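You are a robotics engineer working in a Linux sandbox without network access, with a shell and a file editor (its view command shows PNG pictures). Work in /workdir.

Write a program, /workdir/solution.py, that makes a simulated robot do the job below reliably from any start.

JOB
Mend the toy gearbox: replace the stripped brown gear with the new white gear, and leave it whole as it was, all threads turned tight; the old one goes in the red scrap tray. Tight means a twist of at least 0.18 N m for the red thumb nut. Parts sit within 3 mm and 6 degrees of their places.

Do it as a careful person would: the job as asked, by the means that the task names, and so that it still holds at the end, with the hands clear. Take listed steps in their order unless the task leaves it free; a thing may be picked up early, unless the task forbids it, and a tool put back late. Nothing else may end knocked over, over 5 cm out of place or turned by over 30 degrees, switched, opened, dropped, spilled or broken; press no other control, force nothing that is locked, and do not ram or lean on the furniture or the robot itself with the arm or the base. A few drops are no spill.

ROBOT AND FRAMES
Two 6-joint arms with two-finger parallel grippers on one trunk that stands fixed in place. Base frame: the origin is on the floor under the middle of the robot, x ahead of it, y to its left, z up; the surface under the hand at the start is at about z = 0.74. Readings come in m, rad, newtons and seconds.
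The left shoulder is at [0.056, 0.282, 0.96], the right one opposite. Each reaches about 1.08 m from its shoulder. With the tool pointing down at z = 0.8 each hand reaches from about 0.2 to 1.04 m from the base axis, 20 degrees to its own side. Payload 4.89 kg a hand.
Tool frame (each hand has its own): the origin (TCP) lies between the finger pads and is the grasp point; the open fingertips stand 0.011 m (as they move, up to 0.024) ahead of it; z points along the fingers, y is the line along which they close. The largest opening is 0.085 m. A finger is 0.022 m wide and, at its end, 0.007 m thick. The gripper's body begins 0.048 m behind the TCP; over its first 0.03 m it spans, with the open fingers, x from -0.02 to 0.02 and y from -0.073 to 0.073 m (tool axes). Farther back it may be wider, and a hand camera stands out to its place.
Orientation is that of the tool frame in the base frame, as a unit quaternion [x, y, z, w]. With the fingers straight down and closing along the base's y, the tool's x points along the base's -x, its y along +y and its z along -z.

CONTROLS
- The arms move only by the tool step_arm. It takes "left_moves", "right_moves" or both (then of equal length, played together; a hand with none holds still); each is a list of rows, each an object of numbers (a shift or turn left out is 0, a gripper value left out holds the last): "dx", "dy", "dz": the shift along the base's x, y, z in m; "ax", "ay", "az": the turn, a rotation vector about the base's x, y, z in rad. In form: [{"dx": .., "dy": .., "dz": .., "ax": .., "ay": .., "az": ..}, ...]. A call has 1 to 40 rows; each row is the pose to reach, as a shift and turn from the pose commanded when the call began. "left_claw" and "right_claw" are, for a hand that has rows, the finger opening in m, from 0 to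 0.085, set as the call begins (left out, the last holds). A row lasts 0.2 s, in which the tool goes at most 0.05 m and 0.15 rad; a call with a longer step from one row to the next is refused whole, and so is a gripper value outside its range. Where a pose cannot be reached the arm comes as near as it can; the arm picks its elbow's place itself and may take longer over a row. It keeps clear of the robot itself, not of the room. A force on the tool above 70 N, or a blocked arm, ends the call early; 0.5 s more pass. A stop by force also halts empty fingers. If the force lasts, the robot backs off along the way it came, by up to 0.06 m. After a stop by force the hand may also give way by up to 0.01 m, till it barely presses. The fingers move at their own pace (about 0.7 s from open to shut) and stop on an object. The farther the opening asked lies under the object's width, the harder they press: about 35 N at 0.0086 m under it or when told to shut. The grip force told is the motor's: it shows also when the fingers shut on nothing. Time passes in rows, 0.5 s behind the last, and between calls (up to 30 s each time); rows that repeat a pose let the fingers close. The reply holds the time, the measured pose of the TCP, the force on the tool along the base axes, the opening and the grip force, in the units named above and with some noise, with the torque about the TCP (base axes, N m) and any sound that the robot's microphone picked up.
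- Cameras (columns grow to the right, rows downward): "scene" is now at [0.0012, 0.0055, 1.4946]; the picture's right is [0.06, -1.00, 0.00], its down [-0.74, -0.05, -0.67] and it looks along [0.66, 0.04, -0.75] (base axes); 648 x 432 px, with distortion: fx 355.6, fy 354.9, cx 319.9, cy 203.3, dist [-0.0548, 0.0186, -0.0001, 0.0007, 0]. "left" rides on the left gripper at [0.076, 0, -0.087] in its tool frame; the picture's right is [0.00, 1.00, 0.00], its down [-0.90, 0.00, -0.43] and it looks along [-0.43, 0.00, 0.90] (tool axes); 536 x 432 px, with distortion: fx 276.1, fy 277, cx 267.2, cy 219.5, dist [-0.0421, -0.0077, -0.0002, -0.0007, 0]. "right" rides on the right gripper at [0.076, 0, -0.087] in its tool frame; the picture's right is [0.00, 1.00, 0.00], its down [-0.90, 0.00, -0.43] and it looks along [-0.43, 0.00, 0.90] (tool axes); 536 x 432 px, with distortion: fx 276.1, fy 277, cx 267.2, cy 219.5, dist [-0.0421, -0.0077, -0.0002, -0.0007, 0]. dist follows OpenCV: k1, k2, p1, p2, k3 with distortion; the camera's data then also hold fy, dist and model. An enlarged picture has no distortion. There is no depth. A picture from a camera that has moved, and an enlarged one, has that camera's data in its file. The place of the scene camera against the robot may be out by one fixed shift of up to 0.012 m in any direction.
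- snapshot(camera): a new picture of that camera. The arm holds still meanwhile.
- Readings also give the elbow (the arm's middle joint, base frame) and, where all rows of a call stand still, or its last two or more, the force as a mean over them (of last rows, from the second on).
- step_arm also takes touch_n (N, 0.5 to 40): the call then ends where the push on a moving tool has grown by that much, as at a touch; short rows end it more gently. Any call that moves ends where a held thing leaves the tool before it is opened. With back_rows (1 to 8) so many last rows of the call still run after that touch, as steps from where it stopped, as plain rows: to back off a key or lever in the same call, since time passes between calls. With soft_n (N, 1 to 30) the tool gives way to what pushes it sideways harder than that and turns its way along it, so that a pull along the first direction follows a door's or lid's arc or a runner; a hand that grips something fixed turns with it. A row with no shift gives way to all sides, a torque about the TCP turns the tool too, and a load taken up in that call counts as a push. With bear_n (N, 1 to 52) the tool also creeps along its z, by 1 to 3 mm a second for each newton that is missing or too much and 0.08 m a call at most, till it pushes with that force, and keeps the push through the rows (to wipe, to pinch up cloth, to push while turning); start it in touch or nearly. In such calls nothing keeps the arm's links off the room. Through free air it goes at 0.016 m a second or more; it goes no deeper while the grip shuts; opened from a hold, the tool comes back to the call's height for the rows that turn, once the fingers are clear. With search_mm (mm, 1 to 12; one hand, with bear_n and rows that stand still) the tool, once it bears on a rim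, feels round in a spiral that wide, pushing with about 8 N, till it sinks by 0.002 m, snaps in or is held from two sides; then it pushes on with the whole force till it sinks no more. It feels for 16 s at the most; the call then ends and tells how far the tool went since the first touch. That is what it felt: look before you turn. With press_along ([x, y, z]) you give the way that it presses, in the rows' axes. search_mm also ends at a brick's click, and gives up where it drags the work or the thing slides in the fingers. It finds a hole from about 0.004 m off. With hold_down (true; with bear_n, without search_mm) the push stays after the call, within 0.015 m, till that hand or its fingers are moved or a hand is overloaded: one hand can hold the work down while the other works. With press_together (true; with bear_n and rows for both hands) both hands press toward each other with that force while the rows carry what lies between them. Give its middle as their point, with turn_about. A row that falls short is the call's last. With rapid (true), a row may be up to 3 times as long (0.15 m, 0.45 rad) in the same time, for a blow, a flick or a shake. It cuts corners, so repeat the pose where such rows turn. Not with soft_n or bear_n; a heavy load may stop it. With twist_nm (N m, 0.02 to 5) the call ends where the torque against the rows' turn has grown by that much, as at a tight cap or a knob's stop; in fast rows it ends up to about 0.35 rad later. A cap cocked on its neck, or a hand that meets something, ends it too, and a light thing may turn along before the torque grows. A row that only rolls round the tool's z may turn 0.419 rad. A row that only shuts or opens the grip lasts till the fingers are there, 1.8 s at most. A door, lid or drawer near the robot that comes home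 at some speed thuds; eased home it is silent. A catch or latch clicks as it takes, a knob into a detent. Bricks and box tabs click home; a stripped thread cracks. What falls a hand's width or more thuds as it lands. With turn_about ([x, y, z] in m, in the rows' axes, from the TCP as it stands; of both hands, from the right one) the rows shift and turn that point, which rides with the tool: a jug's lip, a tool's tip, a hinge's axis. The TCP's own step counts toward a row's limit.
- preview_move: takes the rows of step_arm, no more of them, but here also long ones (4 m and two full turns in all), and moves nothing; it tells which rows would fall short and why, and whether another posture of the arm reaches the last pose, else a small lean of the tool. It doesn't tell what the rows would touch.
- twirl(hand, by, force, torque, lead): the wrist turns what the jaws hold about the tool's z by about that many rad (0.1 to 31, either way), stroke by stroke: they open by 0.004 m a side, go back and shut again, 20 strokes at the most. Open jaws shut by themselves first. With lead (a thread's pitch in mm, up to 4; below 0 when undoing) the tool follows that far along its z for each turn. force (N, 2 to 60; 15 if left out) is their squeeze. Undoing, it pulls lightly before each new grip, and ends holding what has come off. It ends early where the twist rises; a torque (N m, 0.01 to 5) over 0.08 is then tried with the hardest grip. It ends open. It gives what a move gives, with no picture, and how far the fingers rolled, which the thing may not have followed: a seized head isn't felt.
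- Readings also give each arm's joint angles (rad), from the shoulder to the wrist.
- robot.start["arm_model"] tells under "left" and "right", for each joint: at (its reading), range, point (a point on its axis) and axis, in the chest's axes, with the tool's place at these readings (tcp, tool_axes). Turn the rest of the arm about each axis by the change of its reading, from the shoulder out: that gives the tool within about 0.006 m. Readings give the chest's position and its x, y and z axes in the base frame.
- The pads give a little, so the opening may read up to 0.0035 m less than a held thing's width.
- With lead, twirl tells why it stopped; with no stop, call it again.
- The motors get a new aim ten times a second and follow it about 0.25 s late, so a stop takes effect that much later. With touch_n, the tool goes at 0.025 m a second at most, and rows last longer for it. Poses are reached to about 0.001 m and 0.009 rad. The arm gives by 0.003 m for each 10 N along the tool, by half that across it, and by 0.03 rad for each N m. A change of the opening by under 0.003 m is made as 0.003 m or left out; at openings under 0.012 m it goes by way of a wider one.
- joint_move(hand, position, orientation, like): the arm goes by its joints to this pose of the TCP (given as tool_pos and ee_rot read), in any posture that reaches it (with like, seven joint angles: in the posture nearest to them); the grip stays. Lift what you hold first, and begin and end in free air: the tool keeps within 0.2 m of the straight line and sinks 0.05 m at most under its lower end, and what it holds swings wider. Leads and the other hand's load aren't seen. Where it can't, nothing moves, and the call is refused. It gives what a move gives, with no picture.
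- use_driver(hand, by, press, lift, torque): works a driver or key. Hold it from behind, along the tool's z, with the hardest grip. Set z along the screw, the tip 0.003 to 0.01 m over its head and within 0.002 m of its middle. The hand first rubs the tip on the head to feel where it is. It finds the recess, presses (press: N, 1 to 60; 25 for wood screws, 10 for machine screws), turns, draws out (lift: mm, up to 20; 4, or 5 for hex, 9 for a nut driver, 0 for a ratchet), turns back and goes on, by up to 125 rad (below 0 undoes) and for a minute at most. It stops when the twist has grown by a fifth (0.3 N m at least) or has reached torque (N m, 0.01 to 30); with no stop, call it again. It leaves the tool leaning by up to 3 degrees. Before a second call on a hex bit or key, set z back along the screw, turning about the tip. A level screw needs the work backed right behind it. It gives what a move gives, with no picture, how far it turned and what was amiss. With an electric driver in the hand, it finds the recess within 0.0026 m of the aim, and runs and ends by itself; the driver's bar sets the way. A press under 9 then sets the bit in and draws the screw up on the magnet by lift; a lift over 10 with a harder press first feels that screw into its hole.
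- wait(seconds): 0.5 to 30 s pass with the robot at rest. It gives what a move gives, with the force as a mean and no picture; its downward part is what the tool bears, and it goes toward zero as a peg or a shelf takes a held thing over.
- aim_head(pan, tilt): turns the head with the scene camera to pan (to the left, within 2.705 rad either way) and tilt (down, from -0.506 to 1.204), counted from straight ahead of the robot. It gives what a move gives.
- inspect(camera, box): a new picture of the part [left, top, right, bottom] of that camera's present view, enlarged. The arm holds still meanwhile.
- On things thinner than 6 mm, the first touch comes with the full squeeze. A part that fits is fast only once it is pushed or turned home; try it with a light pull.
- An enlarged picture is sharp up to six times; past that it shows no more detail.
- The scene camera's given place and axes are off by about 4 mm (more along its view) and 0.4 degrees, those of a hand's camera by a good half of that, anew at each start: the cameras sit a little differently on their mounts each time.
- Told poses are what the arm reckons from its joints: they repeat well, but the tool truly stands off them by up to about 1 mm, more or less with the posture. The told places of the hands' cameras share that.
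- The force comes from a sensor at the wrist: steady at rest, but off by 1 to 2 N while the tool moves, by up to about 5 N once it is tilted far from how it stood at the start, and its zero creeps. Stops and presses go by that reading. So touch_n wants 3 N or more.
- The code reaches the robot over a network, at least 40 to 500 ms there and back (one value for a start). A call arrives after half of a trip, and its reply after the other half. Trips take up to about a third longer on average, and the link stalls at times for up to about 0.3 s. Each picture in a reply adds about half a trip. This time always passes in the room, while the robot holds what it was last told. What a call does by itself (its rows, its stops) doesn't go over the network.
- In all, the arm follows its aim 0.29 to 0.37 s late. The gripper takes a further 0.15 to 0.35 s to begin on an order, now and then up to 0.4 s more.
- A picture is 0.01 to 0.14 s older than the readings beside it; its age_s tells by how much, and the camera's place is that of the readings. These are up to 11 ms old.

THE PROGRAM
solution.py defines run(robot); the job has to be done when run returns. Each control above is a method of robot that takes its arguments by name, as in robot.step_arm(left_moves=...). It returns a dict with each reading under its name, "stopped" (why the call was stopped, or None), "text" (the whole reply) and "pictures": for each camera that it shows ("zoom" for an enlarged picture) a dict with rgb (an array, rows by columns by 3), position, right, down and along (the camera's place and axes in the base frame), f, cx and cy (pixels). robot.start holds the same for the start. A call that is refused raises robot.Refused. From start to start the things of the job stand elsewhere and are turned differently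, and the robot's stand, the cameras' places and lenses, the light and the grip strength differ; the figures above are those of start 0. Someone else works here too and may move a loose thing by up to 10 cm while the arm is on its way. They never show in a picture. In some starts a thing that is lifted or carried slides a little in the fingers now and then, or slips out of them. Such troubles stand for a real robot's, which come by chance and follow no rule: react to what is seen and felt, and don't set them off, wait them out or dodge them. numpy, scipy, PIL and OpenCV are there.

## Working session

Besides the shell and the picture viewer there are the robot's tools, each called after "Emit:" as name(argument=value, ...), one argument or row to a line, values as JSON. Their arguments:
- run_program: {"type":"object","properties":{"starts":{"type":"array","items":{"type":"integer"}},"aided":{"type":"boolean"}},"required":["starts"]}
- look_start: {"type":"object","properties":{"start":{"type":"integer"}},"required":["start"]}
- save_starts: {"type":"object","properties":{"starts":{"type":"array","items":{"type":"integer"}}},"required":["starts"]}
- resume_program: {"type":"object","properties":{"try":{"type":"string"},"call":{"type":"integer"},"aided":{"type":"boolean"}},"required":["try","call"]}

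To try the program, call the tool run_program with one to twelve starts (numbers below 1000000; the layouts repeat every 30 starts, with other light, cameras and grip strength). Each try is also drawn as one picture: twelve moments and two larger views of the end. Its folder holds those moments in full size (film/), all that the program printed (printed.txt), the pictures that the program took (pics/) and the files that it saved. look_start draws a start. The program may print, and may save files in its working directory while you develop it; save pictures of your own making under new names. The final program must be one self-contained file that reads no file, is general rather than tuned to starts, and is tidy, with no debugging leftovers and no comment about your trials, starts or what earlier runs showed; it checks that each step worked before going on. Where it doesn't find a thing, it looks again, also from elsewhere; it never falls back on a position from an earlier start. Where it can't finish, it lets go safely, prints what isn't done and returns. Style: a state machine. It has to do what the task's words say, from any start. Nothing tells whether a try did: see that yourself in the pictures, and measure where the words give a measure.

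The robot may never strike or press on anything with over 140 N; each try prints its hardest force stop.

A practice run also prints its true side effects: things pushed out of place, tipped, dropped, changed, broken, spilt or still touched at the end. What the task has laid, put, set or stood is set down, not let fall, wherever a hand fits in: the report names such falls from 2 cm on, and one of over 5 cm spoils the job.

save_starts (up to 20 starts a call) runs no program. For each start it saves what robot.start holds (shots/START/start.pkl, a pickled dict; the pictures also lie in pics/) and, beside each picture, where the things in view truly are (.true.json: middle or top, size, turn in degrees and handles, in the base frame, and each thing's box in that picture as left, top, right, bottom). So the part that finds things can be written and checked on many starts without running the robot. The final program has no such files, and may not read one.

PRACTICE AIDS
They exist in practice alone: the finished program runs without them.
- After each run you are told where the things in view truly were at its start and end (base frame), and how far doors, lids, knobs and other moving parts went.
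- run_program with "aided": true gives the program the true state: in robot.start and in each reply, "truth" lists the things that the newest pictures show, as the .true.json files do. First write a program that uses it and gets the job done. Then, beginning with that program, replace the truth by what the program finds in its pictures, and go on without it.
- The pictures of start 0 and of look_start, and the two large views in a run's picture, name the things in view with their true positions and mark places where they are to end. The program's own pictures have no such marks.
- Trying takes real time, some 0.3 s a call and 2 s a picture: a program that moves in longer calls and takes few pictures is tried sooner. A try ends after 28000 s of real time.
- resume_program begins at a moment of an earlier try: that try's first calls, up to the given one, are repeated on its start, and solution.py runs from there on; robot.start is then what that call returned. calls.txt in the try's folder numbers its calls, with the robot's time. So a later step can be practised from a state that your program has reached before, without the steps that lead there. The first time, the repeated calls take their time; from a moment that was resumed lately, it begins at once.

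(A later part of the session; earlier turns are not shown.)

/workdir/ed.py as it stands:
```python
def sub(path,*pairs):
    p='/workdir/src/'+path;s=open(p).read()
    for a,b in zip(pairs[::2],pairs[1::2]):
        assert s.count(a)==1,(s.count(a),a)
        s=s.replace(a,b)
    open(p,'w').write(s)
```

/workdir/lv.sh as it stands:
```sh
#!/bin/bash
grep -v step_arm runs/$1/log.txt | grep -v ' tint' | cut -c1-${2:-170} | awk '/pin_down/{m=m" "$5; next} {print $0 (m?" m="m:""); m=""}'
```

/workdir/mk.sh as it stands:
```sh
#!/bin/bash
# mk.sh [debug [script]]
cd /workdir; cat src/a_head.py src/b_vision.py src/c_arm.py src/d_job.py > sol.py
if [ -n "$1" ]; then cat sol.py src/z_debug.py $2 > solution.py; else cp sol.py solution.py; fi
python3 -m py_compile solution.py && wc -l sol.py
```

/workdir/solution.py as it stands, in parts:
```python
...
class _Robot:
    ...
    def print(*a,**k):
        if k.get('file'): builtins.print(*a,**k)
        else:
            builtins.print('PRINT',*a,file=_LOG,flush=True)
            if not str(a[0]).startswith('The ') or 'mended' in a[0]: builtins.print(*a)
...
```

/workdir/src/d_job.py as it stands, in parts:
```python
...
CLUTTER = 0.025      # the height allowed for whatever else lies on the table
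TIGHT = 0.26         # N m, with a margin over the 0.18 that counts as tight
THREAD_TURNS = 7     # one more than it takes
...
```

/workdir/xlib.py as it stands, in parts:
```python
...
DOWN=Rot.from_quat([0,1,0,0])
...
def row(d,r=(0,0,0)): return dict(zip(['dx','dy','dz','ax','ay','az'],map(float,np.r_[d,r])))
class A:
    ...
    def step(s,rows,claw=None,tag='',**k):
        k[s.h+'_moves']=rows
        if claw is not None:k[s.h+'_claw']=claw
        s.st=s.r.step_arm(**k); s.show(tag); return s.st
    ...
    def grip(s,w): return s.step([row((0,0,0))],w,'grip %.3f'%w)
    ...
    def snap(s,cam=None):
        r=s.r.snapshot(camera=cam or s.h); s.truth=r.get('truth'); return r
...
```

```bash
cd /workdir && for s in 35 31 32; do grep -n twirl runs/026_start$s/calls.txt | tail -2 | cut -c1-250; grep -E 'twirl' runs/026_start$s/log.txt | tail -7 | cut -c1-200; done; tail -22 runs/026_start35/calls.txt | cut -c1-200; cat xlib.py | head -60
```

```text
204:204 719.7 s twirl
206:206 733.9 s twirl
 571.5       twirl 0 {'hand': 'right', 'by': 6.283185307179586, 'force': 15, 'lead': 1.0, 'torque': 0.26} [871.9 -28.9 826.7] F [0.6, -1.1, 0.6] w 38.8  6.283
 601.5       twirl 0 {'hand': 'right', 'by': 6.283185307179586, 'force': 15, 'lead': 1.0, 'torque': 0.26} [871.3 -29.1 826.3] F [-0.2, -0.9, 0.3] w 38.8  6.283
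 631.0       twirl 0 {'hand': 'right', 'by': 6.283185307179586, 'force': 15, 'lead': 1.0, 'torque': 0.26} [870.8 -29.4 826. ] F [-0.2, -0.9, 0.8] w 38.8  6.283
 660.5       twirl 0 {'hand': 'right', 'by': 6.283185307179586, 'force': 15, 'lead': 1.0, 'torque': 0.26} [872.1 -28.5 824.2] F [-0.5, -1.3, 0.5] w 38.8  6.283
 690.2       twirl 0 {'hand': 'right', 'by': 6.283185307179586, 'force': 15, 'lead': 1.0, 'torque': 0.26} [871.8 -29.4 824.2] F [0.0, -1.2, 0.4] w 38.8  6.283
 719.7       twirl 0 {'hand': 'right', 'by': 6.283185307179586, 'force': 15, 'lead': 1.0, 'torque': 0.26} [871.8 -30.  823.1] F [0.1, -0.8, 0.6] w 38.8  6.283
 733.9       twirl 0 {'hand': 'right', 'by': 6.283185307179586, 'force': 15, 'lead': 1.0, 'torque': 0.26} [871.8 -29.1 825.5] F [0.1, -1.3, 0.5] w 39.2 the twist at the wrist rose to the torque asked 
181:181 655.6 s twirl
183:183 669.1 s twirl
 508.4       twirl 0 {'hand': 'right', 'by': 6.283185307179586, 'force': 15, 'lead': 1.0, 'torque': 0.26} [ 721.7 -130.6  828.3] F [0.2, -0.6, 0.0] w 38.9  6.283
 537.7       twirl 0 {'hand': 'right', 'by': 6.283185307179586, 'force': 15, 'lead': 1.0, 'torque': 0.26} [ 721.9 -130.6  824.1] F [0.5, -0.4, 0.4] w 38.9  6.283
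 567.0       twirl 0 {'hand': 'right', 'by': 6.283185307179586, 'force': 15, 'lead': 1.0, 'torque': 0.26} [ 722.4 -130.2  823.1] F [0.4, -0.8, 0.2] w 38.9  6.283
 596.6       twirl 0 {'hand': 'right', 'by': 6.283185307179586, 'force': 15, 'lead': 1.0, 'torque': 0.26} [ 722.4 -130.9  822.7] F [0.3, -0.2, -0.1] w 38.9  6.283
 626.2       twirl 0 {'hand': 'right', 'by': 6.283185307179586, 'force': 15, 'lead': 1.0, 'torque': 0.26} [ 721.4 -129.7  823.9] F [0.5, -0.5, -0.2] w 38.9  6.283
 655.6       twirl 0 {'hand': 'right', 'by': 6.283185307179586, 'force': 15, 'lead': 1.0, 'torque': 0.26} [ 721.7 -129.6  823.4] F [0.6, -0.5, 0.6] w 38.9  6.283
 669.1       twirl 0 {'hand': 'right', 'by': 6.283185307179586, 'force': 15, 'lead': 1.0, 'torque': 0.26} [ 721.6 -129.6  823.4] F [0.1, -0.8, -0.1] w 38.9 the twist at the wrist rose to the torque as
202:202 757.2 s twirl
204:204 772.5 s twirl
 601.0       twirl 0 {'hand': 'right', 'by': 6.283185307179586, 'force': 15, 'lead': 1.0, 'torque': 0.26} [772.3  18.4 827.5] F [0.6, 0.4, 0.6] w 38.8  6.283
 632.7       twirl 0 {'hand': 'right', 'by': 6.283185307179586, 'force': 15, 'lead': 1.0, 'torque': 0.26} [773.   20.7 825.1] F [0.0, -0.1, 0.4] w 38.8  6.283
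 663.3       twirl 0 {'hand': 'right', 'by': 6.283185307179586, 'force': 15, 'lead': 1.0, 'torque': 0.26} [771.6  19.8 824.4] F [0.8, 0.1, -0.1] w 38.8  6.283
 694.6       twirl 0 {'hand': 'right', 'by': 6.283185307179586, 'force': 15, 'lead': 1.0, 'torque': 0.26} [773.1  19.9 823.9] F [-0.1, 0.3, 0.1] w 38.8  6.283
 726.0       twirl 0 {'hand': 'right', 'by': 6.283185307179586, 'force': 15, 'lead': 1.0, 'torque': 0.26} [773.4  19.  823.4] F [-0.4, 0.1, -0.3] w 38.8  6.283
 757.2       twirl 0 {'hand': 'right', 'by': 6.283185307179586, 'force': 15, 'lead': 1.0, 'torque': 0.26} [772.7  20.6 824.7] F [-0.2, 1.0, -0.1] w 38.8  6.283
 772.5       twirl 0 {'hand': 'right', 'by': 6.283185307179586, 'force': 15, 'lead': 1.0, 'torque': 0.26} [772.6  20.6 824.9] F [-0.2, 0.2, 0.1] w 38.4 the twist at the wrist rose to the torque asked 
209 737.4 s inspect
210 743.6 s step_arm
211 743.8 s inspect
212 746.0 s step_arm
213 746.1 s inspect
214 749.0 s step_arm
215 749.2 s snapshot
216 753.5 s step_arm
217 754.7 s step_arm
218 756.0 s step_arm
219 758.2 s wait
220 759.6 s step_arm
221 761.0 s step_arm
222 762.4 s step_arm
223 763.8 s step_arm
224 765.1 s step_arm
225 766.5 s step_arm
226 767.9 s step_arm
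227 769.3 s step_arm
228 770.6 s step_arm
229 772.0 s step_arm
230 773.2 s step_arm
import numpy as np
from scipy.spatial.transform import Rotation as Rot
np.set_printoptions(precision=4,suppress=True,linewidth=160)
DOWN=Rot.from_quat([0,1,0,0])
def Y(deg): return Rot.from_rotvec([0,0,np.radians(deg)])*DOWN
def row(d,r=(0,0,0)): return dict(zip(['dx','dy','dz','ax','ay','az'],map(float,np.r_[d,r])))
class A:
    def __init__(s,robot,hand): s.r=robot;s.h=hand;s.st=robot.start;s.truth=robot.start.get('truth')
    @property
    def p(s): return np.array(s.st[s.h+'_tool_pos'])
    @property
    def R(s): return Rot.from_quat(s.st[s.h+'_ee_rot'])
    def show(s,tag=''):
        st=s.st;h=s.h
        extra=[l for l in st['text'].split('\n') if not l.startswith(('time','left_','right_','chest','head','left joints','right joints'))]
        print(tag,'t',st['time'],'p',s.p,'rv',np.degrees((s.R*DOWN.inv()).as_rotvec()).round(1),'F',st[h+'_contact_force'],'T',st[h+'_wrist_torque'],'w',st[h+'_grip_width'],'g',st[h+'_grasp_force'],'stop',(st['stopped'] or '')[:150],[e for e in extra if not e.startswith('stopped')])
    def step(s,rows,claw=None,tag='',**k):
        k[s.h+'_moves']=rows
        if claw is not None:k[s.h+'_claw']=claw
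        s.st=s.r.step_arm(**k); s.show(tag); return s.st
    def go(s,p,R=None,claw=None,v=0.04,tag='go',**k):
        d=np.array(p)-s.p; r=(R*s.R.inv()).as_rotvec() if R is not None else np.zeros(3)
        n=int(max(1,np.ceil(np.linalg.norm(d)/v),np.ceil(np.linalg.norm(r)/0.14)))
        return s.step([row(d*(i+1)/n,r*(i+1)/n) for i in range(n)],claw,tag,**k)
    def rel(s,d,n=1,claw=None,tag='rel',r=(0,0,0),**k):
        return s.step([row(np.array(d)*(i+1)/n,np.array(r)*(i+1)/n) for i in range(n)],claw,tag,**k)
    def grip(s,w): return s.step([row((0,0,0))],w,'grip %.3f'%w)
    def twirl(s,**k):
        s.st=s.r.twirl(hand=s.h,**k); s.show('twirl %s'%k); return s.st
    def snap(s,cam=None):
        r=s.r.snapshot(camera=cam or s.h); s.truth=r.get('truth'); return r
    def zoom(s,box,cam=None):
        r=s.r.inspect(camera=cam or s.h,box=box); s.truth=r.get('truth'); return r
    def tr(s,*names):
        T=s.truth['things'] if isinstance(s.truth,dict) else s.truth
        for t in T or []:
            if any(n in t['name'] for n in names): print('   TRUE',t['name'],t.get('centre'),'yaw',t.get('yaw'),'tilt',t.get('tilt'),t.get('foot_top_z'))
```

```bash
cd /workdir && cat > x10.py <<'E'
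def run(robot):
    a=A(robot,'right'); show=a.show; a.show=lambda *x:None
    def nut():
        a.snap(); return [(t['yaw'],t['centre'][2]) for t in a.truth if t['name'] in('red thumb nut','gearbox case')]
    a.grip(0.0)
    z=[robot.wait(seconds=0.5)['right_wrist_torque'][2] for _ in range(8)]; print('noise',z)
    z=np.mean(z); print(nut())
    y0=(a.R*DOWN.inv()).as_rotvec()[2]
    for k in range(26):
        a.step([row((0,0,0),(0,0,-0.02))])
        t=[a.st['right_wrist_torque'][2]]+[robot.wait(seconds=0.5)['right_wrist_torque'][2] for _ in range(3)]
        print('%.1f'%np.degrees((a.R*DOWN.inv()).as_rotvec()[2]-y0),np.round(np.array(t)-z,2),nut(),a.st['stopped'],[l for l in a.st['text'].split('\n') if 'sound' in l])
    a.grip(0.04)
E
cat xlib.py x10.py > solution.py
```

```text
(no output)
```

Emit:
resume_program(
  try="026_start35",
  call=217,
  aided=true,
)

```text
start 35: the program ran to its end; ended at 894 s after 141 calls; force stops 0; side effects: none; picture: runs/027_start35/film.png
truly, at the start (base frame, m): gearbox case middle [0.872, -0.03, 0.776], turned -90.0 degrees; new white gear middle [0.806, -0.239, 0.751], turned 180.0 degrees; orange gear middle [0.872, -0.059, 0.759], turned -90.0 degrees; green gear middle [0.872, -0.092, 0.762], turned -90.0 degrees; blue gear middle [0.872, -0.03, 0.768], turned -90.0 degrees; clear bridge middle [0.872, -0.03, 0.791], turned -90.0 degrees; red thumb nut middle [0.872, -0.03, 0.803], turned -90.0 degrees; stripped brown gear middle [0.872, 0.003, 0.763], turned -90.0 degrees; scrap tray top [0.971, 0.005, 0.744], turned -179.0 degrees; red lamp lens middle [0.737, -0.405, 0.747], turned -90.0 degrees; green power button middle [0.737, -0.46, 0.752], turned -90.0 degrees;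 circuit board middle [0.852, -0.395, 0.748], turned 0.0 degrees; handset case middle [0.747, -0.58, 0.748], turned -90.0 degrees
truly, at the end (base frame, m): gearbox case middle [0.872, -0.03, 0.776], turned -90.0 degrees; new white gear middle [0.872, 0.004, 0.763], turned 180.0 degrees; orange gear middle [0.872, -0.058, 0.759], turned -90.0 degrees; green gear middle [0.871, -0.091, 0.762], turned -90.0 degrees; blue gear middle [0.872, -0.03, 0.768], turned -89.0 degrees; clear bridge middle [0.872, -0.03, 0.791], turned -90.0 degrees; red thumb nut middle [0.872, -0.03, 0.803], turned 56.0 degrees; stripped brown gear middle [0.965, 0.004, 0.755], turned 16.0 degrees; scrap tray top [0.971, 0.005, 0.744], turned -179.0 degrees; red scrap tray middle [0.971, 0.005, 0.752], turned -179.0 degrees; gearbox leaflet middle [1.191, 0.009, 0.873], turned -82.0 degrees; circuit board middle [0.852, -0.395, 0.748], turned 0.0 degrees
noise [0.01, 0.02, 0.02, 0.02, 0.01, 0.01, 0.02, 0.01]
[(-90.0, 0.776), (78.0, 0.803)]
-0.6 [0.24 0.16 0.1  0.08] [(-90.0, 0.777), (78.0, 0.803)] None []
-1.6 [0.28 0.18 0.1  0.08] [(-90.0, 0.777), (77.0, 0.803)] None []
-3.0 [0.28 0.16 0.12 0.08] [(-90.0, 0.777), (75.0, 0.803)] None []
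-3.8 [0.28 0.18 0.12 0.08] [(-90.0, 0.776), (74.0, 0.803)] None []
-5.1 [0.3  0.2  0.14 0.1 ] [(-90.0, 0.776), (73.0, 0.803)] None []
-6.2 [0.36 0.22 0.16 0.13] [(-90.0, 0.776), (72.0, 0.803)] None []
-7.3 [0.38 0.26 0.18 0.13] [(-90.0, 0.776), (71.0, 0.803)] None []
-8.4 [0.42 0.26 0.18 0.13] [(-90.0, 0.776), (70.0, 0.803)] None []
-9.7 [0.42 0.26 0.22 0.16] [(-90.0, 0.776), (68.0, 0.803)] None []
-10.5 [0.42 0.3  0.19 0.13] [(-90.0, 0.776), (68.0, 0.803)] None []
-11.8 [0.4  0.26 0.2  0.18] [(-90.0, 0.776), (66.0, 0.803)] None []
-13.1 [0.46 0.28 0.26 0.18] [(-90.0, 0.776), (65.0, 0.803)] None []
-13.6 [0.42 0.36 0.24 0.18] [(-90.0, 0.776), (64.0, 0.803)] None []
-15.1 [0.45 0.3  0.22 0.2 ] [(-90.0, 0.777), (63.0, 0.803)] None []
-16.3 [0.48 0.38 0.27 0.2 ] [(-90.0, 0.776), (62.0, 0.803)] None []
-17.4 [0.5  0.38 0.3  0.2 ] [(-90.0, 0.776), (61.0, 0.803)] None []
-18.6 [0.55 0.36 0.26 0.19] [(-90.0, 0.776), (61.0, 0.803)] None []
-19.8 [0.5  0.36 0.27 0.22] [(-90.0, 0.776), (60.0, 0.803)] None []
-21.1 [0.46 0.36 0.26 0.2 ] [(-90.0, 0.776), (59.0, 0.803)] None []
-21.8 [0.44 0.38 0.26 0.22] [(-90.0, 0.776), (59.0, 0.803)] None []
-23.1 [0.44 0.34 0.24 0.22] [(-90.0, 0.776), (58.0, 0.803)] None []
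-24.4 [0.44 0.34 0.24 0.18] [(-90.0, 0.776), (58.0, 0.803)] None []
-25.5 [0.44 0.36 0.24 0.19] [(-90.0, 0.776), (57.0, 0.803)] None []
-26.7 [0.44 0.32 0.26 0.2 ] [(-90.0, 0.776), (56.0, 0.803)] None []
-28.0 [0.42 0.3  0.26 0.2 ] [(-90.0, 0.776), (56.0, 0.803)] None []
-29.2 [0.42 0.3  0.26 0.22] [(-90.0, 0.776), (56.0, 0.803)] None []
```

```bash
cd /workdir && python3 - <<'E'
from ed import sub
sub('d_job.py','TIGHT = 0.26 ','TIGHT = 0.30 ')
E
./mk.sh debug; for s in 30 31 32 33 34 35 36 37 38 39; do echo == $s; ./lv.sh 026_start$s 200 | grep -E 'STUDY|recover|INJECT|NORECOG' | head -16; awk '/STATE/{if(st=="mount")printf "%s:%d ",p,n; st=$3;p=$5;n=0} /HAND/{n++} END{print ""}' runs/026_start$s/log.txt; done
```

```text
1307 sol.py
== 30
white:1 gear:1 bridge:1 thumb:1 
== 31
white:1 gear:1 bridge:1 thumb:1 
== 32
 412.6 STATE recover new white gear the fingers missed the new white gear
 420.5   NORECOG new white gear truth ([0.676, -0.217, 0.751], 0, -168.0) m= 0.02
 442.4   STUDY new white gear clue [ -96.  -237.6] err [ 0.79 -0.19  1.77] tilt 0.1/0 yaw -153.7/-168.0 at [0.676, -0.217, 0.751] m= 0.38
white:1 gear:1 bridge:1 thumb:1 
== 33
white:1 gear:1 bridge:1 thumb:1 
== 34
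white:1 gear:1 bridge:1 thumb:1 
== 35
 281.3 STATE recover clear bridge stopped in row 7 (right hand): the held thing left the tool; the commanded pose is now the measured one
 300.8 STATE recover clear bridge the clear bridge slipped out of the fingers
 461.0 STATE recover clear bridge the fingers met something at the clear bridge
 468.5   NORECOG clear bridge truth ([0.714, -0.121, 0.745], 0, -91.0) m= 0.40
 489.9   STUDY clear bridge clue [-158.  -90.] err [-0.88  0.32  0.06] tilt 3.4/0 yaw 89.4/-91.0 at [0.714, -0.121, 0.745] m= 0.78
white:1 gear:1 bridge:1 thumb:1 
== 36
white:1 gear:4 bridge:1 thumb:1 
== 37
white:1 gear:1 bridge:1 thumb:1 
== 38
white:1 gear:1 bridge:1 thumb:1 
== 39
 262.8 STATE recover red thumb nut stopped in row 36 (right hand): the held thing left the tool; the commanded pose is now the measured one
white:1 gear:1 bridge:1 thumb:1 
```

Emit:
run_program(
  starts=[40,41,42,43,44,45,46,47,48,49],
  aided=true,
)

```text
start 40: the program ran to its end; ended at 772 s after 222 calls; force stops 0; side effects: none; picture: runs/028_start40/film.png
truly, at the start (base frame, m): gearbox case middle [0.772, -0.13, 0.776], turned -90.0 degrees; new white gear middle [0.635, -0.227, 0.751], turned -58.0 degrees; orange gear middle [0.772, -0.158, 0.759], turned -90.0 degrees; green gear middle [0.772, -0.191, 0.762], turned -90.0 degrees; blue gear middle [0.772, -0.13, 0.768], turned -90.0 degrees; clear bridge middle [0.772, -0.13, 0.791], turned -90.0 degrees; red thumb nut middle [0.772, -0.13, 0.803], turned -90.0 degrees; stripped brown gear middle [0.772, -0.096, 0.763], turned -90.0 degrees; scrap tray top [0.629, -0.013, 0.744], turned -98.0 degrees; red lamp lens middle [0.637, -0.505, 0.747], turned -90.0 degrees; circuit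 board middle [0.752, -0.495, 0.748], turned 0.0 degrees; green power button middle [0.637, -0.56, 0.752], turned -90.0 degrees; red scrap tray middle [0.629, -0.013, 0.752], turned -98.0 degrees; handset case middle [0.647, -0.68, 0.748], turned -90.0 degrees
truly, at the end (base frame, m): gearbox case middle [0.772, -0.13, 0.776], turned -90.0 degrees; new white gear middle [0.772, -0.096, 0.763], turned -58.0 degrees; orange gear middle [0.772, -0.158, 0.759], turned -90.0 degrees; green gear middle [0.773, -0.191, 0.762], turned -90.0 degrees; blue gear middle [0.772, -0.13, 0.768], turned -89.0 degrees; clear bridge middle [0.772, -0.13, 0.791], turned -90.0 degrees; red thumb nut middle [0.772, -0.13, 0.803], turned 87.0 degrees; stripped brown gear middle [0.629, -0.013, 0.755], turned -90.0 degrees; scrap tray top [0.629, -0.013, 0.744], turned -98.0 degrees; red scrap tray middle [0.629, -0.013, 0.752], turned -98.0 degrees; gearbox leaflet middle [1.029, -0.129, 0.873], turned -85.0 degrees; circuit board middle [0.752, -0.495, 0.748], turned 0.0 degrees
Trying again: the fingers missed the clear bridge.
The gearbox is mended.
VERDICT ok t=772 []

start 41: the program ran to its end; ended at 796 s after 208 calls; force stops 0; side effects: none; picture: runs/028_start41/film.png
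truly, at the start (base frame, m): gearbox case middle [0.872, -0.13, 0.776], turned -90.0 degrees; new white gear middle [0.962, -0.179, 0.751], turned 9.0 degrees; orange gear middle [0.872, -0.159, 0.759], turned -90.0 degrees; green gear middle [0.872, -0.192, 0.762], turned -90.0 degrees; blue gear middle [0.872, -0.13, 0.768], turned -90.0 degrees; clear bridge middle [0.872, -0.13, 0.791], turned -90.0 degrees; red thumb nut middle [0.872, -0.13, 0.803], turned -90.0 degrees; stripped brown gear middle [0.872, -0.097, 0.763], turned -90.0 degrees; scrap tray top [0.77, 0.069, 0.744], turned -81.0 degrees; red scrap tray middle [0.77, 0.069, 0.752], turned -81.0 degrees; red lamp lens middle [0.737, -0.505, 0.747], turned -90.0 degrees; green power button middle [0.737, -0.56, 0.752], turned -90.0 degrees; circuit board middle [0.852, -0.495, 0.748], turned 0.0 degrees
truly, at the end (base frame, m): gearbox case middle [0.872, -0.13, 0.776], turned -90.0 degrees; new white gear middle [0.872, -0.097, 0.763], turned -97.0 degrees; orange gear middle [0.872, -0.159, 0.759], turned -90.0 degrees; green gear middle [0.873, -0.192, 0.762], turned -90.0 degrees; blue gear middle [0.872, -0.131, 0.768], turned -90.0 degrees; clear bridge middle [0.872, -0.131, 0.791], turned -90.0 degrees; red thumb nut middle [0.872, -0.13, 0.803], turned 70.0 degrees; stripped brown gear middle [0.771, 0.069, 0.755], turned -89.0 degrees; scrap tray top [0.77, 0.069, 0.744], turned -81.0 degrees; red scrap tray middle [0.77, 0.069, 0.752], turned -81.0 degrees; gearbox leaflet middle [1.111, -0.225, 0.873], turned -88.0 degrees; circuit board middle [0.852, -0.495, 0.748], turned 0.0 degrees
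Trying again: the new white gear is not mounted yet.
The gearbox is mended.
VERDICT ok t=795 []

start 42: the program ran to its end; ended at 724 s after 211 calls; force stops 0; side effects: none; picture: runs/028_start42/film.png
truly, at the start (base frame, m): gearbox case middle [0.672, -0.13, 0.776], turned -90.0 degrees; new white gear middle [0.775, -0.195, 0.751], turned -62.0 degrees; orange gear middle [0.672, -0.159, 0.759], turned -90.0 degrees; green gear middle [0.672, -0.192, 0.762], turned -90.0 degrees; blue gear middle [0.672, -0.13, 0.768], turned -90.0 degrees; clear bridge middle [0.672, -0.13, 0.791], turned -90.0 degrees; red thumb nut middle [0.672, -0.13, 0.803], turned -90.0 degrees; stripped brown gear middle [0.672, -0.097, 0.763], turned -90.0 degrees; scrap tray top [0.643, 0.054, 0.744], turned -94.0 degrees; red lamp lens middle [0.537, -0.505, 0.747], turned -90.0 degrees; red scrap tray middle [0.643, 0.054, 0.752], turned -94.0 degrees; circuit board middle [0.652, -0.495, 0.748], turned 0.0 degrees; green power button middle [0.537, -0.56, 0.752], turned -90.0 degrees
truly, at the end (base frame, m): gearbox case middle [0.672, -0.13, 0.776], turned -90.0 degrees; new white gear middle [0.672, -0.097, 0.763], turned -156.0 degrees; orange gear middle [0.672, -0.159, 0.759], turned -89.0 degrees; green gear middle [0.673, -0.192, 0.762], turned -89.0 degrees; blue gear middle [0.672, -0.13, 0.768], turned -91.0 degrees; clear bridge middle [0.672, -0.13, 0.791], turned -90.0 degrees; red thumb nut middle [0.672, -0.13, 0.803], turned 73.0 degrees; stripped brown gear middle [0.644, 0.057, 0.755], turned -90.0 degrees; scrap tray top [0.643, 0.054, 0.744], turned -94.0 degrees; red scrap tray middle [0.643, 0.054, 0.752], turned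 -94.0 degrees; gearbox leaflet middle [0.951, -0.135, 0.873], turned -97.0 degrees; circuit board middle [0.652, -0.495, 0.748], turned 0.0 degrees
Trying again: the fingers missed the blue gear.
The gearbox is mended.
VERDICT ok t=724 []

start 43: the program ran to its end; ended at 695 s after 192 calls; force stops 0; side effects: none; picture: runs/028_start43/film.png
truly, at the start (base frame, m): gearbox case middle [0.772, -0.13, 0.776], turned -90.0 degrees; new white gear middle [0.693, -0.073, 0.751], turned 100.0 degrees; orange gear middle [0.772, -0.158, 0.759], turned -90.0 degrees; green gear middle [0.772, -0.191, 0.762], turned -90.0 degrees; blue gear middle [0.772, -0.13, 0.768], turned -90.0 degrees; clear bridge middle [0.772, -0.13, 0.791], turned -90.0 degrees; red thumb nut middle [0.772, -0.13, 0.803], turned -90.0 degrees; stripped brown gear middle [0.772, -0.096, 0.763], turned -90.0 degrees; scrap tray top [0.684, 0.058, 0.744], turned -84.0 degrees; red scrap tray middle [0.684, 0.058, 0.752], turned -84.0 degrees; red lamp lens middle [0.637, -0.505, 0.747], turned -90.0 degrees; green power button middle [0.637, -0.56, 0.752], turned -90.0 degrees; circuit board middle [0.752, -0.495, 0.748], turned 0.0 degrees
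truly, at the end (base frame, m): gearbox case middle [0.772, -0.13, 0.776], turned -90.0 degrees; new white gear middle [0.772, -0.096, 0.763], turned 101.0 degrees; orange gear middle [0.772, -0.158, 0.759], turned -90.0 degrees; green gear middle [0.772, -0.191, 0.762], turned -90.0 degrees; blue gear middle [0.772, -0.13, 0.768], turned -89.0 degrees; clear bridge middle [0.772, -0.129, 0.791], turned -89.0 degrees; red thumb nut middle [0.772, -0.13, 0.803], turned 72.0 degrees; stripped brown gear middle [0.685, 0.058, 0.755], turned -90.0 degrees; scrap tray top [0.684, 0.058, 0.744], turned -84.0 degrees; red scrap tray middle [0.684, 0.058, 0.752], turned -84.0 degrees; gearbox leaflet middle [0.999, -0.17, 0.873], turned -92.0 degrees; circuit board middle [0.752, -0.495, 0.748], turned 0.0 degrees
The gearbox is mended.
VERDICT ok t=695 []

start 44: the program ran to its end; ended at 781 s after 198 calls; force stops 0; side effects: none; picture: runs/028_start44/film.png
truly, at the start (base frame, m): gearbox case middle [0.722, -0.13, 0.776], turned -90.0 degrees; new white gear middle [0.829, 0.028, 0.751], turned -180.0 degrees; orange gear middle [0.722, -0.159, 0.759], turned -90.0 degrees; green gear middle [0.722, -0.192, 0.762], turned -90.0 degrees; blue gear middle [0.722, -0.13, 0.768], turned -90.0 degrees; clear bridge middle [0.722, -0.13, 0.791], turned -90.0 degrees; red thumb nut middle [0.722, -0.13, 0.803], turned -90.0 degrees; stripped brown gear middle [0.722, -0.097, 0.763], turned -90.0 degrees; scrap tray top [0.655, 0.043, 0.744], turned -66.0 degrees; red lamp lens middle [0.587, -0.505, 0.747], turned -90.0 degrees; red scrap tray middle [0.655, 0.043, 0.752], turned -66.0 degrees; circuit board middle [0.702, -0.495,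 0.748], turned 0.0 degrees; green power button middle [0.587, -0.56, 0.752], turned -90.0 degrees
truly, at the end (base frame, m): gearbox case middle [0.722, -0.13, 0.776], turned -90.0 degrees; new white gear middle [0.722, -0.096, 0.763], turned 91.0 degrees; orange gear middle [0.723, -0.158, 0.759], turned -90.0 degrees; green gear middle [0.723, -0.191, 0.762], turned -90.0 degrees; blue gear middle [0.723, -0.13, 0.768], turned -90.0 degrees; clear bridge middle [0.723, -0.13, 0.791], turned -90.0 degrees; red thumb nut middle [0.722, -0.13, 0.803], turned 73.0 degrees; stripped brown gear middle [0.654, 0.043, 0.755], turned -90.0 degrees; scrap tray top [0.655, 0.043, 0.744], turned -66.0 degrees; red scrap tray middle [0.655, 0.043, 0.752], turned -66.0 degrees; gearbox leaflet middle [1.009, -0.198, 0.873], turned -99.0 degrees; circuit board middle [0.702, -0.495, 0.748], turned 0.0 degrees
The gearbox is mended.
VERDICT ok t=780 []

start 45: the program ran to its end; ended at 713 s after 192 calls; force stops 0; side effects: none; picture: runs/028_start45/film.png
truly, at the start (base frame, m): gearbox case middle [0.672, -0.08, 0.776], turned -90.0 degrees; new white gear middle [0.559, -0.302, 0.751], turned -16.0 degrees; orange gear middle [0.672, -0.108, 0.759], turned -90.0 degrees; green gear middle [0.672, -0.141, 0.762], turned -90.0 degrees; blue gear middle [0.672, -0.08, 0.768], turned -90.0 degrees; clear bridge middle [0.672, -0.08, 0.791], turned -90.0 degrees; red thumb nut middle [0.672, -0.08, 0.803], turned -90.0 degrees; stripped brown gear middle [0.672, -0.046, 0.763], turned -90.0 degrees; scrap tray top [0.569, 0.11, 0.744], turned -103.0 degrees; circuit board middle [0.652, -0.445, 0.748], turned 0.0 degrees; red scrap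 tray middle [0.569, 0.11, 0.752], turned -103.0 degrees; red lamp lens middle [0.537, -0.455, 0.747], turned -90.0 degrees; green power button middle [0.537, -0.51, 0.752], turned -90.0 degrees; gearbox leaflet middle [0.952, -0.149, 0.873], turned -95.0 degrees; handset cover middle [0.777, -0.63, 0.76], turned -90.0 degrees
truly, at the end (base frame, m): gearbox case middle [0.672, -0.08, 0.776], turned -90.0 degrees; new white gear middle [0.672, -0.047, 0.763], turned -16.0 degrees; orange gear middle [0.671, -0.109, 0.759], turned -90.0 degrees; green gear middle [0.672, -0.142, 0.762], turned -89.0 degrees; blue gear middle [0.672, -0.08, 0.768], turned -90.0 degrees; clear bridge middle [0.672, -0.08, 0.791], turned -90.0 degrees; red thumb nut middle [0.672, -0.08, 0.803], turned 71.0 degrees; stripped brown gear middle [0.569, 0.111, 0.755], turned -90.0 degrees; scrap tray top [0.569, 0.11, 0.744], turned -103.0 degrees; red scrap tray middle [0.569, 0.11, 0.752], turned -103.0 degrees; gearbox leaflet middle [0.952, -0.149, 0.873], turned -95.0 degrees; circuit board middle [0.652, -0.445, 0.748], turned 0.0 degrees
The gearbox is mended.
VERDICT ok t=712 []

start 46: the program ran to its end; ended at 688 s after 192 calls; force stops 0; side effects: none; picture: runs/028_start46/film.png
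truly, at the start (base frame, m): gearbox case middle [0.672, -0.13, 0.776], turned -90.0 degrees; new white gear middle [0.654, -0.302, 0.751], turned 176.0 degrees; orange gear middle [0.672, -0.159, 0.759], turned -90.0 degrees; green gear middle [0.672, -0.192, 0.762], turned -90.0 degrees; blue gear middle [0.672, -0.13, 0.768], turned -90.0 degrees; clear bridge middle [0.672, -0.13, 0.791], turned -90.0 degrees; red thumb nut middle [0.672, -0.13, 0.803], turned -90.0 degrees; stripped brown gear middle [0.672, -0.097, 0.763], turned -90.0 degrees; scrap tray top [0.69, 0.076, 0.744], turned -84.0 degrees; red scrap tray middle [0.69, 0.076, 0.752], turned -84.0 degrees; circuit board middle [0.652, -0.495, 0.748], turned 0.0 degrees; red lamp lens middle [0.537, -0.505, 0.747], turned -90.0 degrees; green power button middle [0.537, -0.56, 0.752], turned -90.0 degrees; gearbox leaflet middle [0.936, -0.152, 0.873], turned -80.0 degrees
truly, at the end (base frame, m): gearbox case middle [0.672, -0.13, 0.776], turned -90.0 degrees; new white gear middle [0.671, -0.096, 0.763], turned 177.0 degrees; orange gear middle [0.672, -0.158, 0.759], turned -89.0 degrees; green gear middle [0.672, -0.191, 0.762], turned -89.0 degrees; blue gear middle [0.672, -0.13, 0.768], turned -91.0 degrees; clear bridge middle [0.672, -0.129, 0.791], turned -90.0 degrees; red thumb nut middle [0.672, -0.13, 0.803], turned 69.0 degrees; stripped brown gear middle [0.689, 0.073, 0.755], turned -90.0 degrees; scrap tray top [0.69, 0.077, 0.744], turned -84.0 degrees; red scrap tray middle [0.69, 0.077, 0.752], turned -84.0 degrees; gearbox leaflet middle [0.936, -0.152, 0.873], turned -80.0 degrees; circuit board middle [0.652, -0.495, 0.748], turned 0.0 degrees
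The gearbox is mended.
VERDICT ok t=688 []

start 47: the program ran to its end; ended at 750 s after 209 calls; force stops 0; side effects: none; picture: runs/028_start47/film.png
truly, at the start (base frame, m): gearbox case middle [0.822, -0.08, 0.776], turned -90.0 degrees; new white gear middle [0.796, -0.262, 0.751], turned 102.0 degrees; orange gear middle [0.822, -0.108, 0.759], turned -90.0 degrees; green gear middle [0.822, -0.141, 0.762], turned -90.0 degrees; blue gear middle [0.822, -0.08, 0.768], turned -90.0 degrees; clear bridge middle [0.822, -0.08, 0.791], turned -90.0 degrees; red thumb nut middle [0.822, -0.08, 0.803], turned -90.0 degrees; stripped brown gear middle [0.822, -0.046, 0.763], turned -90.0 degrees; scrap tray top [0.711, 0.058, 0.744], turned -90.0 degrees; red lamp lens middle [0.687, -0.455, 0.747], turned -90.0 degrees; green power button middle [0.687, -0.51, 0.752], turned -90.0 degrees; circuit board middle [0.802, -0.445, 0.748], turned 0.0 degrees; red scrap tray middle [0.711, 0.058, 0.752], turned -90.0 degrees; handset case middle [0.697, -0.63, 0.748], turned -90.0 degrees
truly, at the end (base frame, m): gearbox case middle [0.822, -0.08, 0.776], turned -90.0 degrees; new white gear middle [0.822, -0.047, 0.763], turned 103.0 degrees; orange gear middle [0.822, -0.109, 0.759], turned -89.0 degrees; green gear middle [0.823, -0.142, 0.762], turned -90.0 degrees; blue gear middle [0.822, -0.08, 0.768], turned -89.0 degrees; clear bridge middle [0.822, -0.08, 0.791], turned -90.0 degrees; red thumb nut middle [0.822, -0.08, 0.803], turned 71.0 degrees; stripped brown gear middle [0.711, 0.059, 0.755], turned -90.0 degrees; scrap tray top [0.711, 0.058, 0.744], turned -90.0 degrees; red scrap tray middle [0.711, 0.058,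 0.752], turned -90.0 degrees; gearbox leaflet middle [1.106, -0.097, 0.873], turned -87.0 degrees; circuit board middle [0.802, -0.445, 0.748], turned 0.0 degrees
Trying again: the fingers met something at the clear bridge.
The gearbox is mended.
VERDICT ok t=749 []

start 48: the program ran to its end; ended at 706 s after 192 calls; force stops 0; side effects: none; picture: runs/028_start48/film.png
truly, at the start (base frame, m): gearbox case middle [0.772, -0.08, 0.776], turned -90.0 degrees; new white gear middle [0.699, -0.264, 0.751], turned 97.0 degrees; orange gear middle [0.772, -0.109, 0.759], turned -90.0 degrees; green gear middle [0.772, -0.142, 0.762], turned -90.0 degrees; blue gear middle [0.772, -0.08, 0.768], turned -90.0 degrees; clear bridge middle [0.772, -0.08, 0.791], turned -90.0 degrees; red thumb nut middle [0.772, -0.08, 0.803], turned -90.0 degrees; stripped brown gear middle [0.772, -0.047, 0.763], turned -90.0 degrees; scrap tray top [0.657, -0.005, 0.744], turned 61.0 degrees; red lamp lens middle [0.637, -0.455, 0.747], turned -90.0 degrees; green power button middle [0.637, -0.51, 0.752], turned -90.0 degrees; circuit board middle [0.752, -0.445, 0.748], turned 0.0 degrees; red scrap tray middle [0.657, -0.005, 0.752], turned 61.0 degrees; handset case middle [0.647, -0.63, 0.748], turned -90.0 degrees
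truly, at the end (base frame, m): gearbox case middle [0.772, -0.08, 0.776], turned -90.0 degrees; new white gear middle [0.772, -0.047, 0.763], turned 98.0 degrees; orange gear middle [0.772, -0.109, 0.759], turned -90.0 degrees; green gear middle [0.772, -0.142, 0.762], turned -90.0 degrees; blue gear middle [0.772, -0.08, 0.768], turned -90.0 degrees; clear bridge middle [0.772, -0.08, 0.791], turned -90.0 degrees; red thumb nut middle [0.772, -0.08, 0.803], turned 73.0 degrees; stripped brown gear middle [0.657, -0.004, 0.755], turned -98.0 degrees; scrap tray top [0.657, -0.005, 0.744], turned 61.0 degrees; red scrap tray middle [0.657, -0.005, 0.752], turned 61.0 degrees; gearbox leaflet middle [0.97, -0.075, 0.873], turned -74.0 degrees; circuit board middle [0.752, -0.445, 0.748], turned 0.0 degrees
The gearbox is mended.
VERDICT ok t=705 []

start 49: the program ran to its end; ended at 724 s after 192 calls; force stops 0; side effects: none; picture: runs/028_start49/film.png
truly, at the start (base frame, m): gearbox case middle [0.872, -0.03, 0.776], turned -90.0 degrees; new white gear middle [0.713, -0.047, 0.751], turned -150.0 degrees; orange gear middle [0.872, -0.059, 0.759], turned -90.0 degrees; green gear middle [0.872, -0.092, 0.762], turned -90.0 degrees; blue gear middle [0.872, -0.03, 0.768], turned -90.0 degrees; clear bridge middle [0.872, -0.03, 0.791], turned -90.0 degrees; red thumb nut middle [0.872, -0.03, 0.803], turned -90.0 degrees; stripped brown gear middle [0.872, 0.003, 0.763], turned -90.0 degrees; scrap tray top [0.782, 0.174, 0.744], turned -78.0 degrees; red lamp lens middle [0.737, -0.405, 0.747], turned -90.0 degrees; green power button middle [0.737, -0.46, 0.752], turned -90.0 degrees; circuit board middle [0.852, -0.395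, 0.748], turned 0.0 degrees; red scrap tray middle [0.782, 0.174, 0.752], turned -78.0 degrees
truly, at the end (base frame, m): gearbox case middle [0.872, -0.03, 0.776], turned -90.0 degrees; new white gear middle [0.872, 0.003, 0.763], turned -153.0 degrees; orange gear middle [0.872, -0.059, 0.759], turned -89.0 degrees; green gear middle [0.873, -0.092, 0.762], turned -89.0 degrees; blue gear middle [0.872, -0.03, 0.768], turned -89.0 degrees; clear bridge middle [0.872, -0.03, 0.791], turned -89.0 degrees; red thumb nut middle [0.872, -0.03, 0.803], turned 71.0 degrees; stripped brown gear middle [0.781, 0.173, 0.755], turned 39.0 degrees; scrap tray top [0.782, 0.174, 0.744], turned -78.0 degrees; red scrap tray middle [0.782, 0.174, 0.752], turned -78.0 degrees; gearbox leaflet middle [1.195, -0.004, 0.873], turned -84.0 degrees; circuit board middle [0.852, -0.395, 0.748], turned 0.0 degrees
The gearbox is mended.
VERDICT ok t=723 []
```

```bash
cd /workdir && for s in 40 41 42 43 44 45 46 47 48 49; do echo == $s; ./lv.sh 028_start$s 200 | grep -E 'STUDY|recover|INJECT|NORECOG' | head -16; awk '/STATE/{if(st=="mount")printf "%s:%d ",p,n; st=$3;p=$5;n=0} /HAND/{n++} END{print ""}' runs/028_start$s/log.txt; done; grep -E 'twirl' runs/028_start40/log.txt | tail -3 | cut -c1-200; ./lv.sh 028_start40 | tail -12; awk '/STATE mount blue/,/STATE check/' runs/026_start36/log.txt | cut -c1-170
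```

```text
== 40
 346.1   NORECOG stripped brown gear truth ([0.771, -0.096, 0.763], 0, -90.0) m= 0.26
 367.1   STUDY stripped brown gear clue [ 7.2 34.8] err [ 0.34 -0.45  0.69] tilt 0.9/0 yaw -153.9/-90.0 at [0.771, -0.096, 0.763] m= 0.20
 480.6 STATE recover clear bridge the fingers missed the clear bridge
 488.2   NORECOG clear bridge truth ([0.662, -0.302, 0.745], 0, -92.0) m= 0.17
 509.6   STUDY clear bridge clue [-110. -174.] err [-0.44  0.14  0.27] tilt 2.9/0 yaw 87.9/-92.0 at [0.662, -0.302, 0.745] m= 0.74
white:1 gear:1 bridge:1 thumb:1 
== 41
 445.0 STATE recover new white gear the new white gear is not mounted yet
white:1 gear:1 bridge:1 thumb:1 
== 42
 412.5 STATE recover blue gear the fingers missed the blue gear
 419.3   NORECOG blue gear truth ([0.59, -0.042, 0.756], 0, -88.0) m= 0.08
 439.4   STUDY blue gear clue [-81.6  87.6] err [0.7  0.35 1.02] tilt 0.8/0 yaw 64.0/-88.0 at [0.59, -0.042, 0.756] m= 0.32
white:1 gear:1 bridge:1 thumb:1 
== 43
white:1 gear:1 bridge:1 thumb:1 
== 44
 421.8   NORECOG new white gear truth ([0.829, 0.028, 0.751], 0, -180.0) m= 0.12
 421.8   NORECOG new white gear truth ([0.829, 0.028, 0.751], 0, -180.0) m= 0.18
 421.8   NORECOG new white gear truth ([0.829, 0.028, 0.751], 0, -180.0) m= 0.15
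 421.8   NORECOG new white gear truth ([0.829, 0.028, 0.751], 0, -180.0) m= 0.05
white:1 gear:1 bridge:1 thumb:1 
== 45
white:1 gear:1 bridge:1 thumb:1 
== 46
white:1 gear:1 bridge:1 thumb:1 
== 47
 456.9 STATE recover clear bridge the fingers met something at the clear bridge
 464.2   NORECOG clear bridge truth ([0.64, -0.081, 0.745], 0, -91.0) m= 0.18
 485.7   STUDY clear bridge clue [-182.    0.] err [-0.36  0.3   0.64] tilt 1.9/0 yaw 89.2/-91.0 at [0.64, -0.081, 0.745] m= 0.78
white:1 gear:1 bridge:1 thumb:1 
== 48
white:1 gear:1 bridge:1 thumb:1 
== 49
white:1 gear:1 bridge:1 thumb:1 
 714.7       twirl 0 {'hand': 'right', 'by': 6.283185307179586, 'force': 15, 'lead': 1.0, 'torque': 0.3} [ 772.1 -129.4  822.4] F [0.5, 0.4, -0.8] w 38.5  6.283
 745.1       twirl 0 {'hand': 'right', 'by': 6.283185307179586, 'force': 15, 'lead': 1.0, 'torque': 0.3} [ 772.2 -129.3  824.2] F [0.4, 0.2, -0.2] w 38.5  6.283
 759.0       twirl 0 {'hand': 'right', 'by': 6.283185307179586, 'force': 15, 'lead': 1.0, 'torque': 0.3} [ 772.1 -129.3  824.3] F [0.0, 0.3, -0.3] w 38.5 the twist at the wrist rose to the torque aske
 760.0 STATE check red thumb nut 
 762.0   RECOG red thumb nut err [-0.08  0.54 -0.2 ] tilt 0.0/0 yaw -89.9/87.0 at [0.772, -0.13, 0.803] m= 0.88
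PRINT The red thumb nut is mounted.
 762.0 STATE prepare stripped brown gear 
 764.9   RECOG red scrap tray err [-0.35 -0.39 -0.2 ] tilt 0.0/0 yaw 82.5/-98.0 at [0.629, -0.013, 0.752] m= 0.89
 764.9 STATE seek stripped brown gear 
 767.0   RECOG stripped brown gear err [-0.5  -0.13 -0.2 ] tilt 0.0/0 yaw -90.5/-90.0 at [0.629, -0.013, 0.755] m= 0.37
PRINT The stripped brown gear is in the scrap tray.
 767.0 STATE finish  
PRINT The gearbox is mended.
 771.8 END gearbox case [0.772, -0.13, 0.776] t0 y-90.0| red thumb nut [0.772, -0.13, 0.803] t0 y87.0| clear bridge [0.772, -0.13, 0.791] t0 y-90.0| blue gear [0.772, -0.
PRINT VERDICT ok t=772 []
 426.7 STATE mount blue gear 
 431.8       step_arm 18 {} [ 721.3 -129.6  865.3] F [0.0, 0.1, -0.1] w 18.0  
 431.8    pin_down v35 match 0.41 [-0.54 -0.19 45.94] tilt 179.8
 431.8   HAND blue gear [-0.38 -0.19 45.9 ] err [ 0.05 -0.01 -1.1 ] tilt 0.3/0 yaw -90.6/-85.0 at [0.721, -0.13, 0.837]
 433.5       step_arm 2 {} [ 722.  -131.1  857.2] F [-0.3, -0.5, 1.2] w 18.0  
 435.8       step_arm 24 {'touch_n': 5} [ 721.8 -129.9  841.2] F [0.1, -0.2, 2.0] w 18.0 stopped in row 9 (right hand): the force on the tool changed 
 437.1       step_arm 18 {'touch_n': 6} [ 721.8 -129.9  841.2] F [0.1, -0.3, 2.3] w 18.0 stopped in row 3 (right hand): the force on the tool changed 
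 438.4       step_arm 18 {'touch_n': 7} [ 721.8 -129.8  841.2] F [0.4, -0.6, 2.1] w 18.0 stopped in row 3 (right hand): the force on the tool changed 
 439.7       step_arm 18 {'touch_n': 8} [ 721.9 -129.8  841.1] F [0.0, -0.6, 2.7] w 18.0 stopped in row 3 (right hand): the force on the tool changed 
 441.1       step_arm 18 {'touch_n': 10} [ 722.  -129.8  841.1] F [0.0, -0.9, 2.8] w 18.0 stopped in row 4 (right hand): the force on the tool changed 
 443.1       step_arm 6 {} [ 721.5 -130.   862.2] F [0.4, -0.2, 0.8] w 18.0  
 443.1    pin_down v36 match 0.42 [-0.67 -0.17 45.98] tilt 179.8
 443.1   HAND blue gear [-0.47 -0.17 45.93] err [-0.48 -0.49 -1.23] tilt 0.3/0 yaw -90.5/-84.0 at [0.722, -0.13, 0.834]
 444.9       step_arm 2 {} [ 721.8 -128.7  857.1] F [0.0, -0.2, -0.1] w 18.0  
 446.4       step_arm 24 {'touch_n': 5} [ 721.7 -128.5  852. ] F [-0.4, 0.0, 1.6] w 18.0 stopped in row 4 (right hand): the force on the tool changed 
 447.7       step_arm 22 {'touch_n': 6} [ 721.8 -128.5  852. ] F [0.1, 0.3, 1.7] w 18.0 stopped in row 3 (right hand): the force on the tool changed 
 449.0       step_arm 22 {'touch_n': 7} [ 721.8 -128.5  852. ] F [-0.4, 0.1, 2.5] w 18.0 stopped in row 3 (right hand): the force on the tool changed 
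 450.4       step_arm 22 {'touch_n': 8} [ 721.8 -128.5  852. ] F [-0.1, 0.0, 2.1] w 18.0 stopped in row 4 (right hand): the force on the tool changed 
 452.6       step_arm 22 {'touch_n': 10} [ 722. -129.  841.] F [0.6, -0.5, 2.0] w 18.0 stopped in row 8 (right hand): the force on the tool changed 
 454.6       step_arm 6 {} [ 721.8 -129.   862. ] F [0.1, -0.4, 0.2] w 18.0  
 454.6    pin_down v37 match 0.41 [-0.6  -0.17 45.91] tilt 179.8
 454.6   HAND blue gear [-0.4  -0.17 45.85] err [-0.26 -0.43 -1.35] tilt 0.1/0 yaw -90.2/-84.0 at [0.722, -0.129, 0.834]
 456.4       step_arm 2 {} [ 721.  -131.6  857.9] F [0.2, 0.0, 0.0] w 18.0  
 458.0       step_arm 24 {'touch_n': 5} [ 722.1 -131.6  852. ] F [0.2, 0.2, 2.3] w 18.0 stopped in row 5 (right hand): the force on the tool changed 
 459.3       step_arm 22 {'touch_n': 6} [ 722.1 -131.6  852. ] F [-0.1, 0.3, 2.1] w 18.0 stopped in row 3 (right hand): the force on the tool changed 
 460.5       step_arm 22 {'touch_n': 7} [ 722.1 -131.6  852. ] F [-0.1, 0.6, 2.3] w 18.0 stopped in row 3 (right hand): the force on the tool changed 
 461.9       step_arm 22 {'touch_n': 8} [ 722.1 -131.6  852. ] F [0.2, 0.7, 2.2] w 18.0 stopped in row 4 (right hand): the force on the tool changed 
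 463.3       step_arm 22 {'touch_n': 10} [ 722.2 -131.5  852. ] F [-0.2, 0.6, 2.5] w 18.0 stopped in row 4 (right hand): the force on the tool changed 
 464.7       step_arm 3 {} [ 722.3 -131.7  862.1] F [0.1, -0.1, 0.1] w 18.0  
 464.7    pin_down v38 match 0.41 [-0.58 -0.16 45.87] tilt 179.8
 464.7   HAND blue gear [-0.38 -0.16 45.82] err [ 0.17 -0.35 -1.22] tilt 0.4/0 yaw -90.2/-84.0 at [0.722, -0.132, 0.834]
 466.4       step_arm 2 {} [ 722.8 -130.   857.8] F [0.0, -0.1, 0.4] w 18.0  
 468.0       step_arm 24 {'touch_n': 5} [ 722.9 -130.9  852.1] F [0.9, -0.3, 1.4] w 18.0 stopped in row 4 (right hand): the force on the tool changed 
 469.2       step_arm 22 {'touch_n': 6} [ 722.9 -130.9  852.1] F [0.4, -0.3, 1.9] w 18.0 stopped in row 3 (right hand): the force on the tool changed 
 470.6       step_arm 22 {'touch_n': 7} [ 723.  -130.9  852.1] F [0.9, -0.4, 2.0] w 18.0 stopped in row 3 (right hand): the force on the tool changed 
 471.9       step_arm 22 {'touch_n': 8} [ 723.1 -130.9  851.6] F [0.9, 0.0, 0.3] w 18.0 stopped in row 3 (right hand): the force on the tool changed 
 477.1       step_arm 22 {'touch_n': 10} [ 722.6 -130.3  797.1] F [-0.5, -1.0, 6.5] w 18.0  
 479.2       step_arm 1 {'right_claw': 0.034} [ 722.5 -130.3  797.1] F [0.6, -0.8, 0.2] w 33.6  
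 481.0       step_arm 5 {} [ 722.6 -130.4  823.8] F [0.8, -0.3, 0.8] w 33.6  
 481.0 STATE check blue gear 
```

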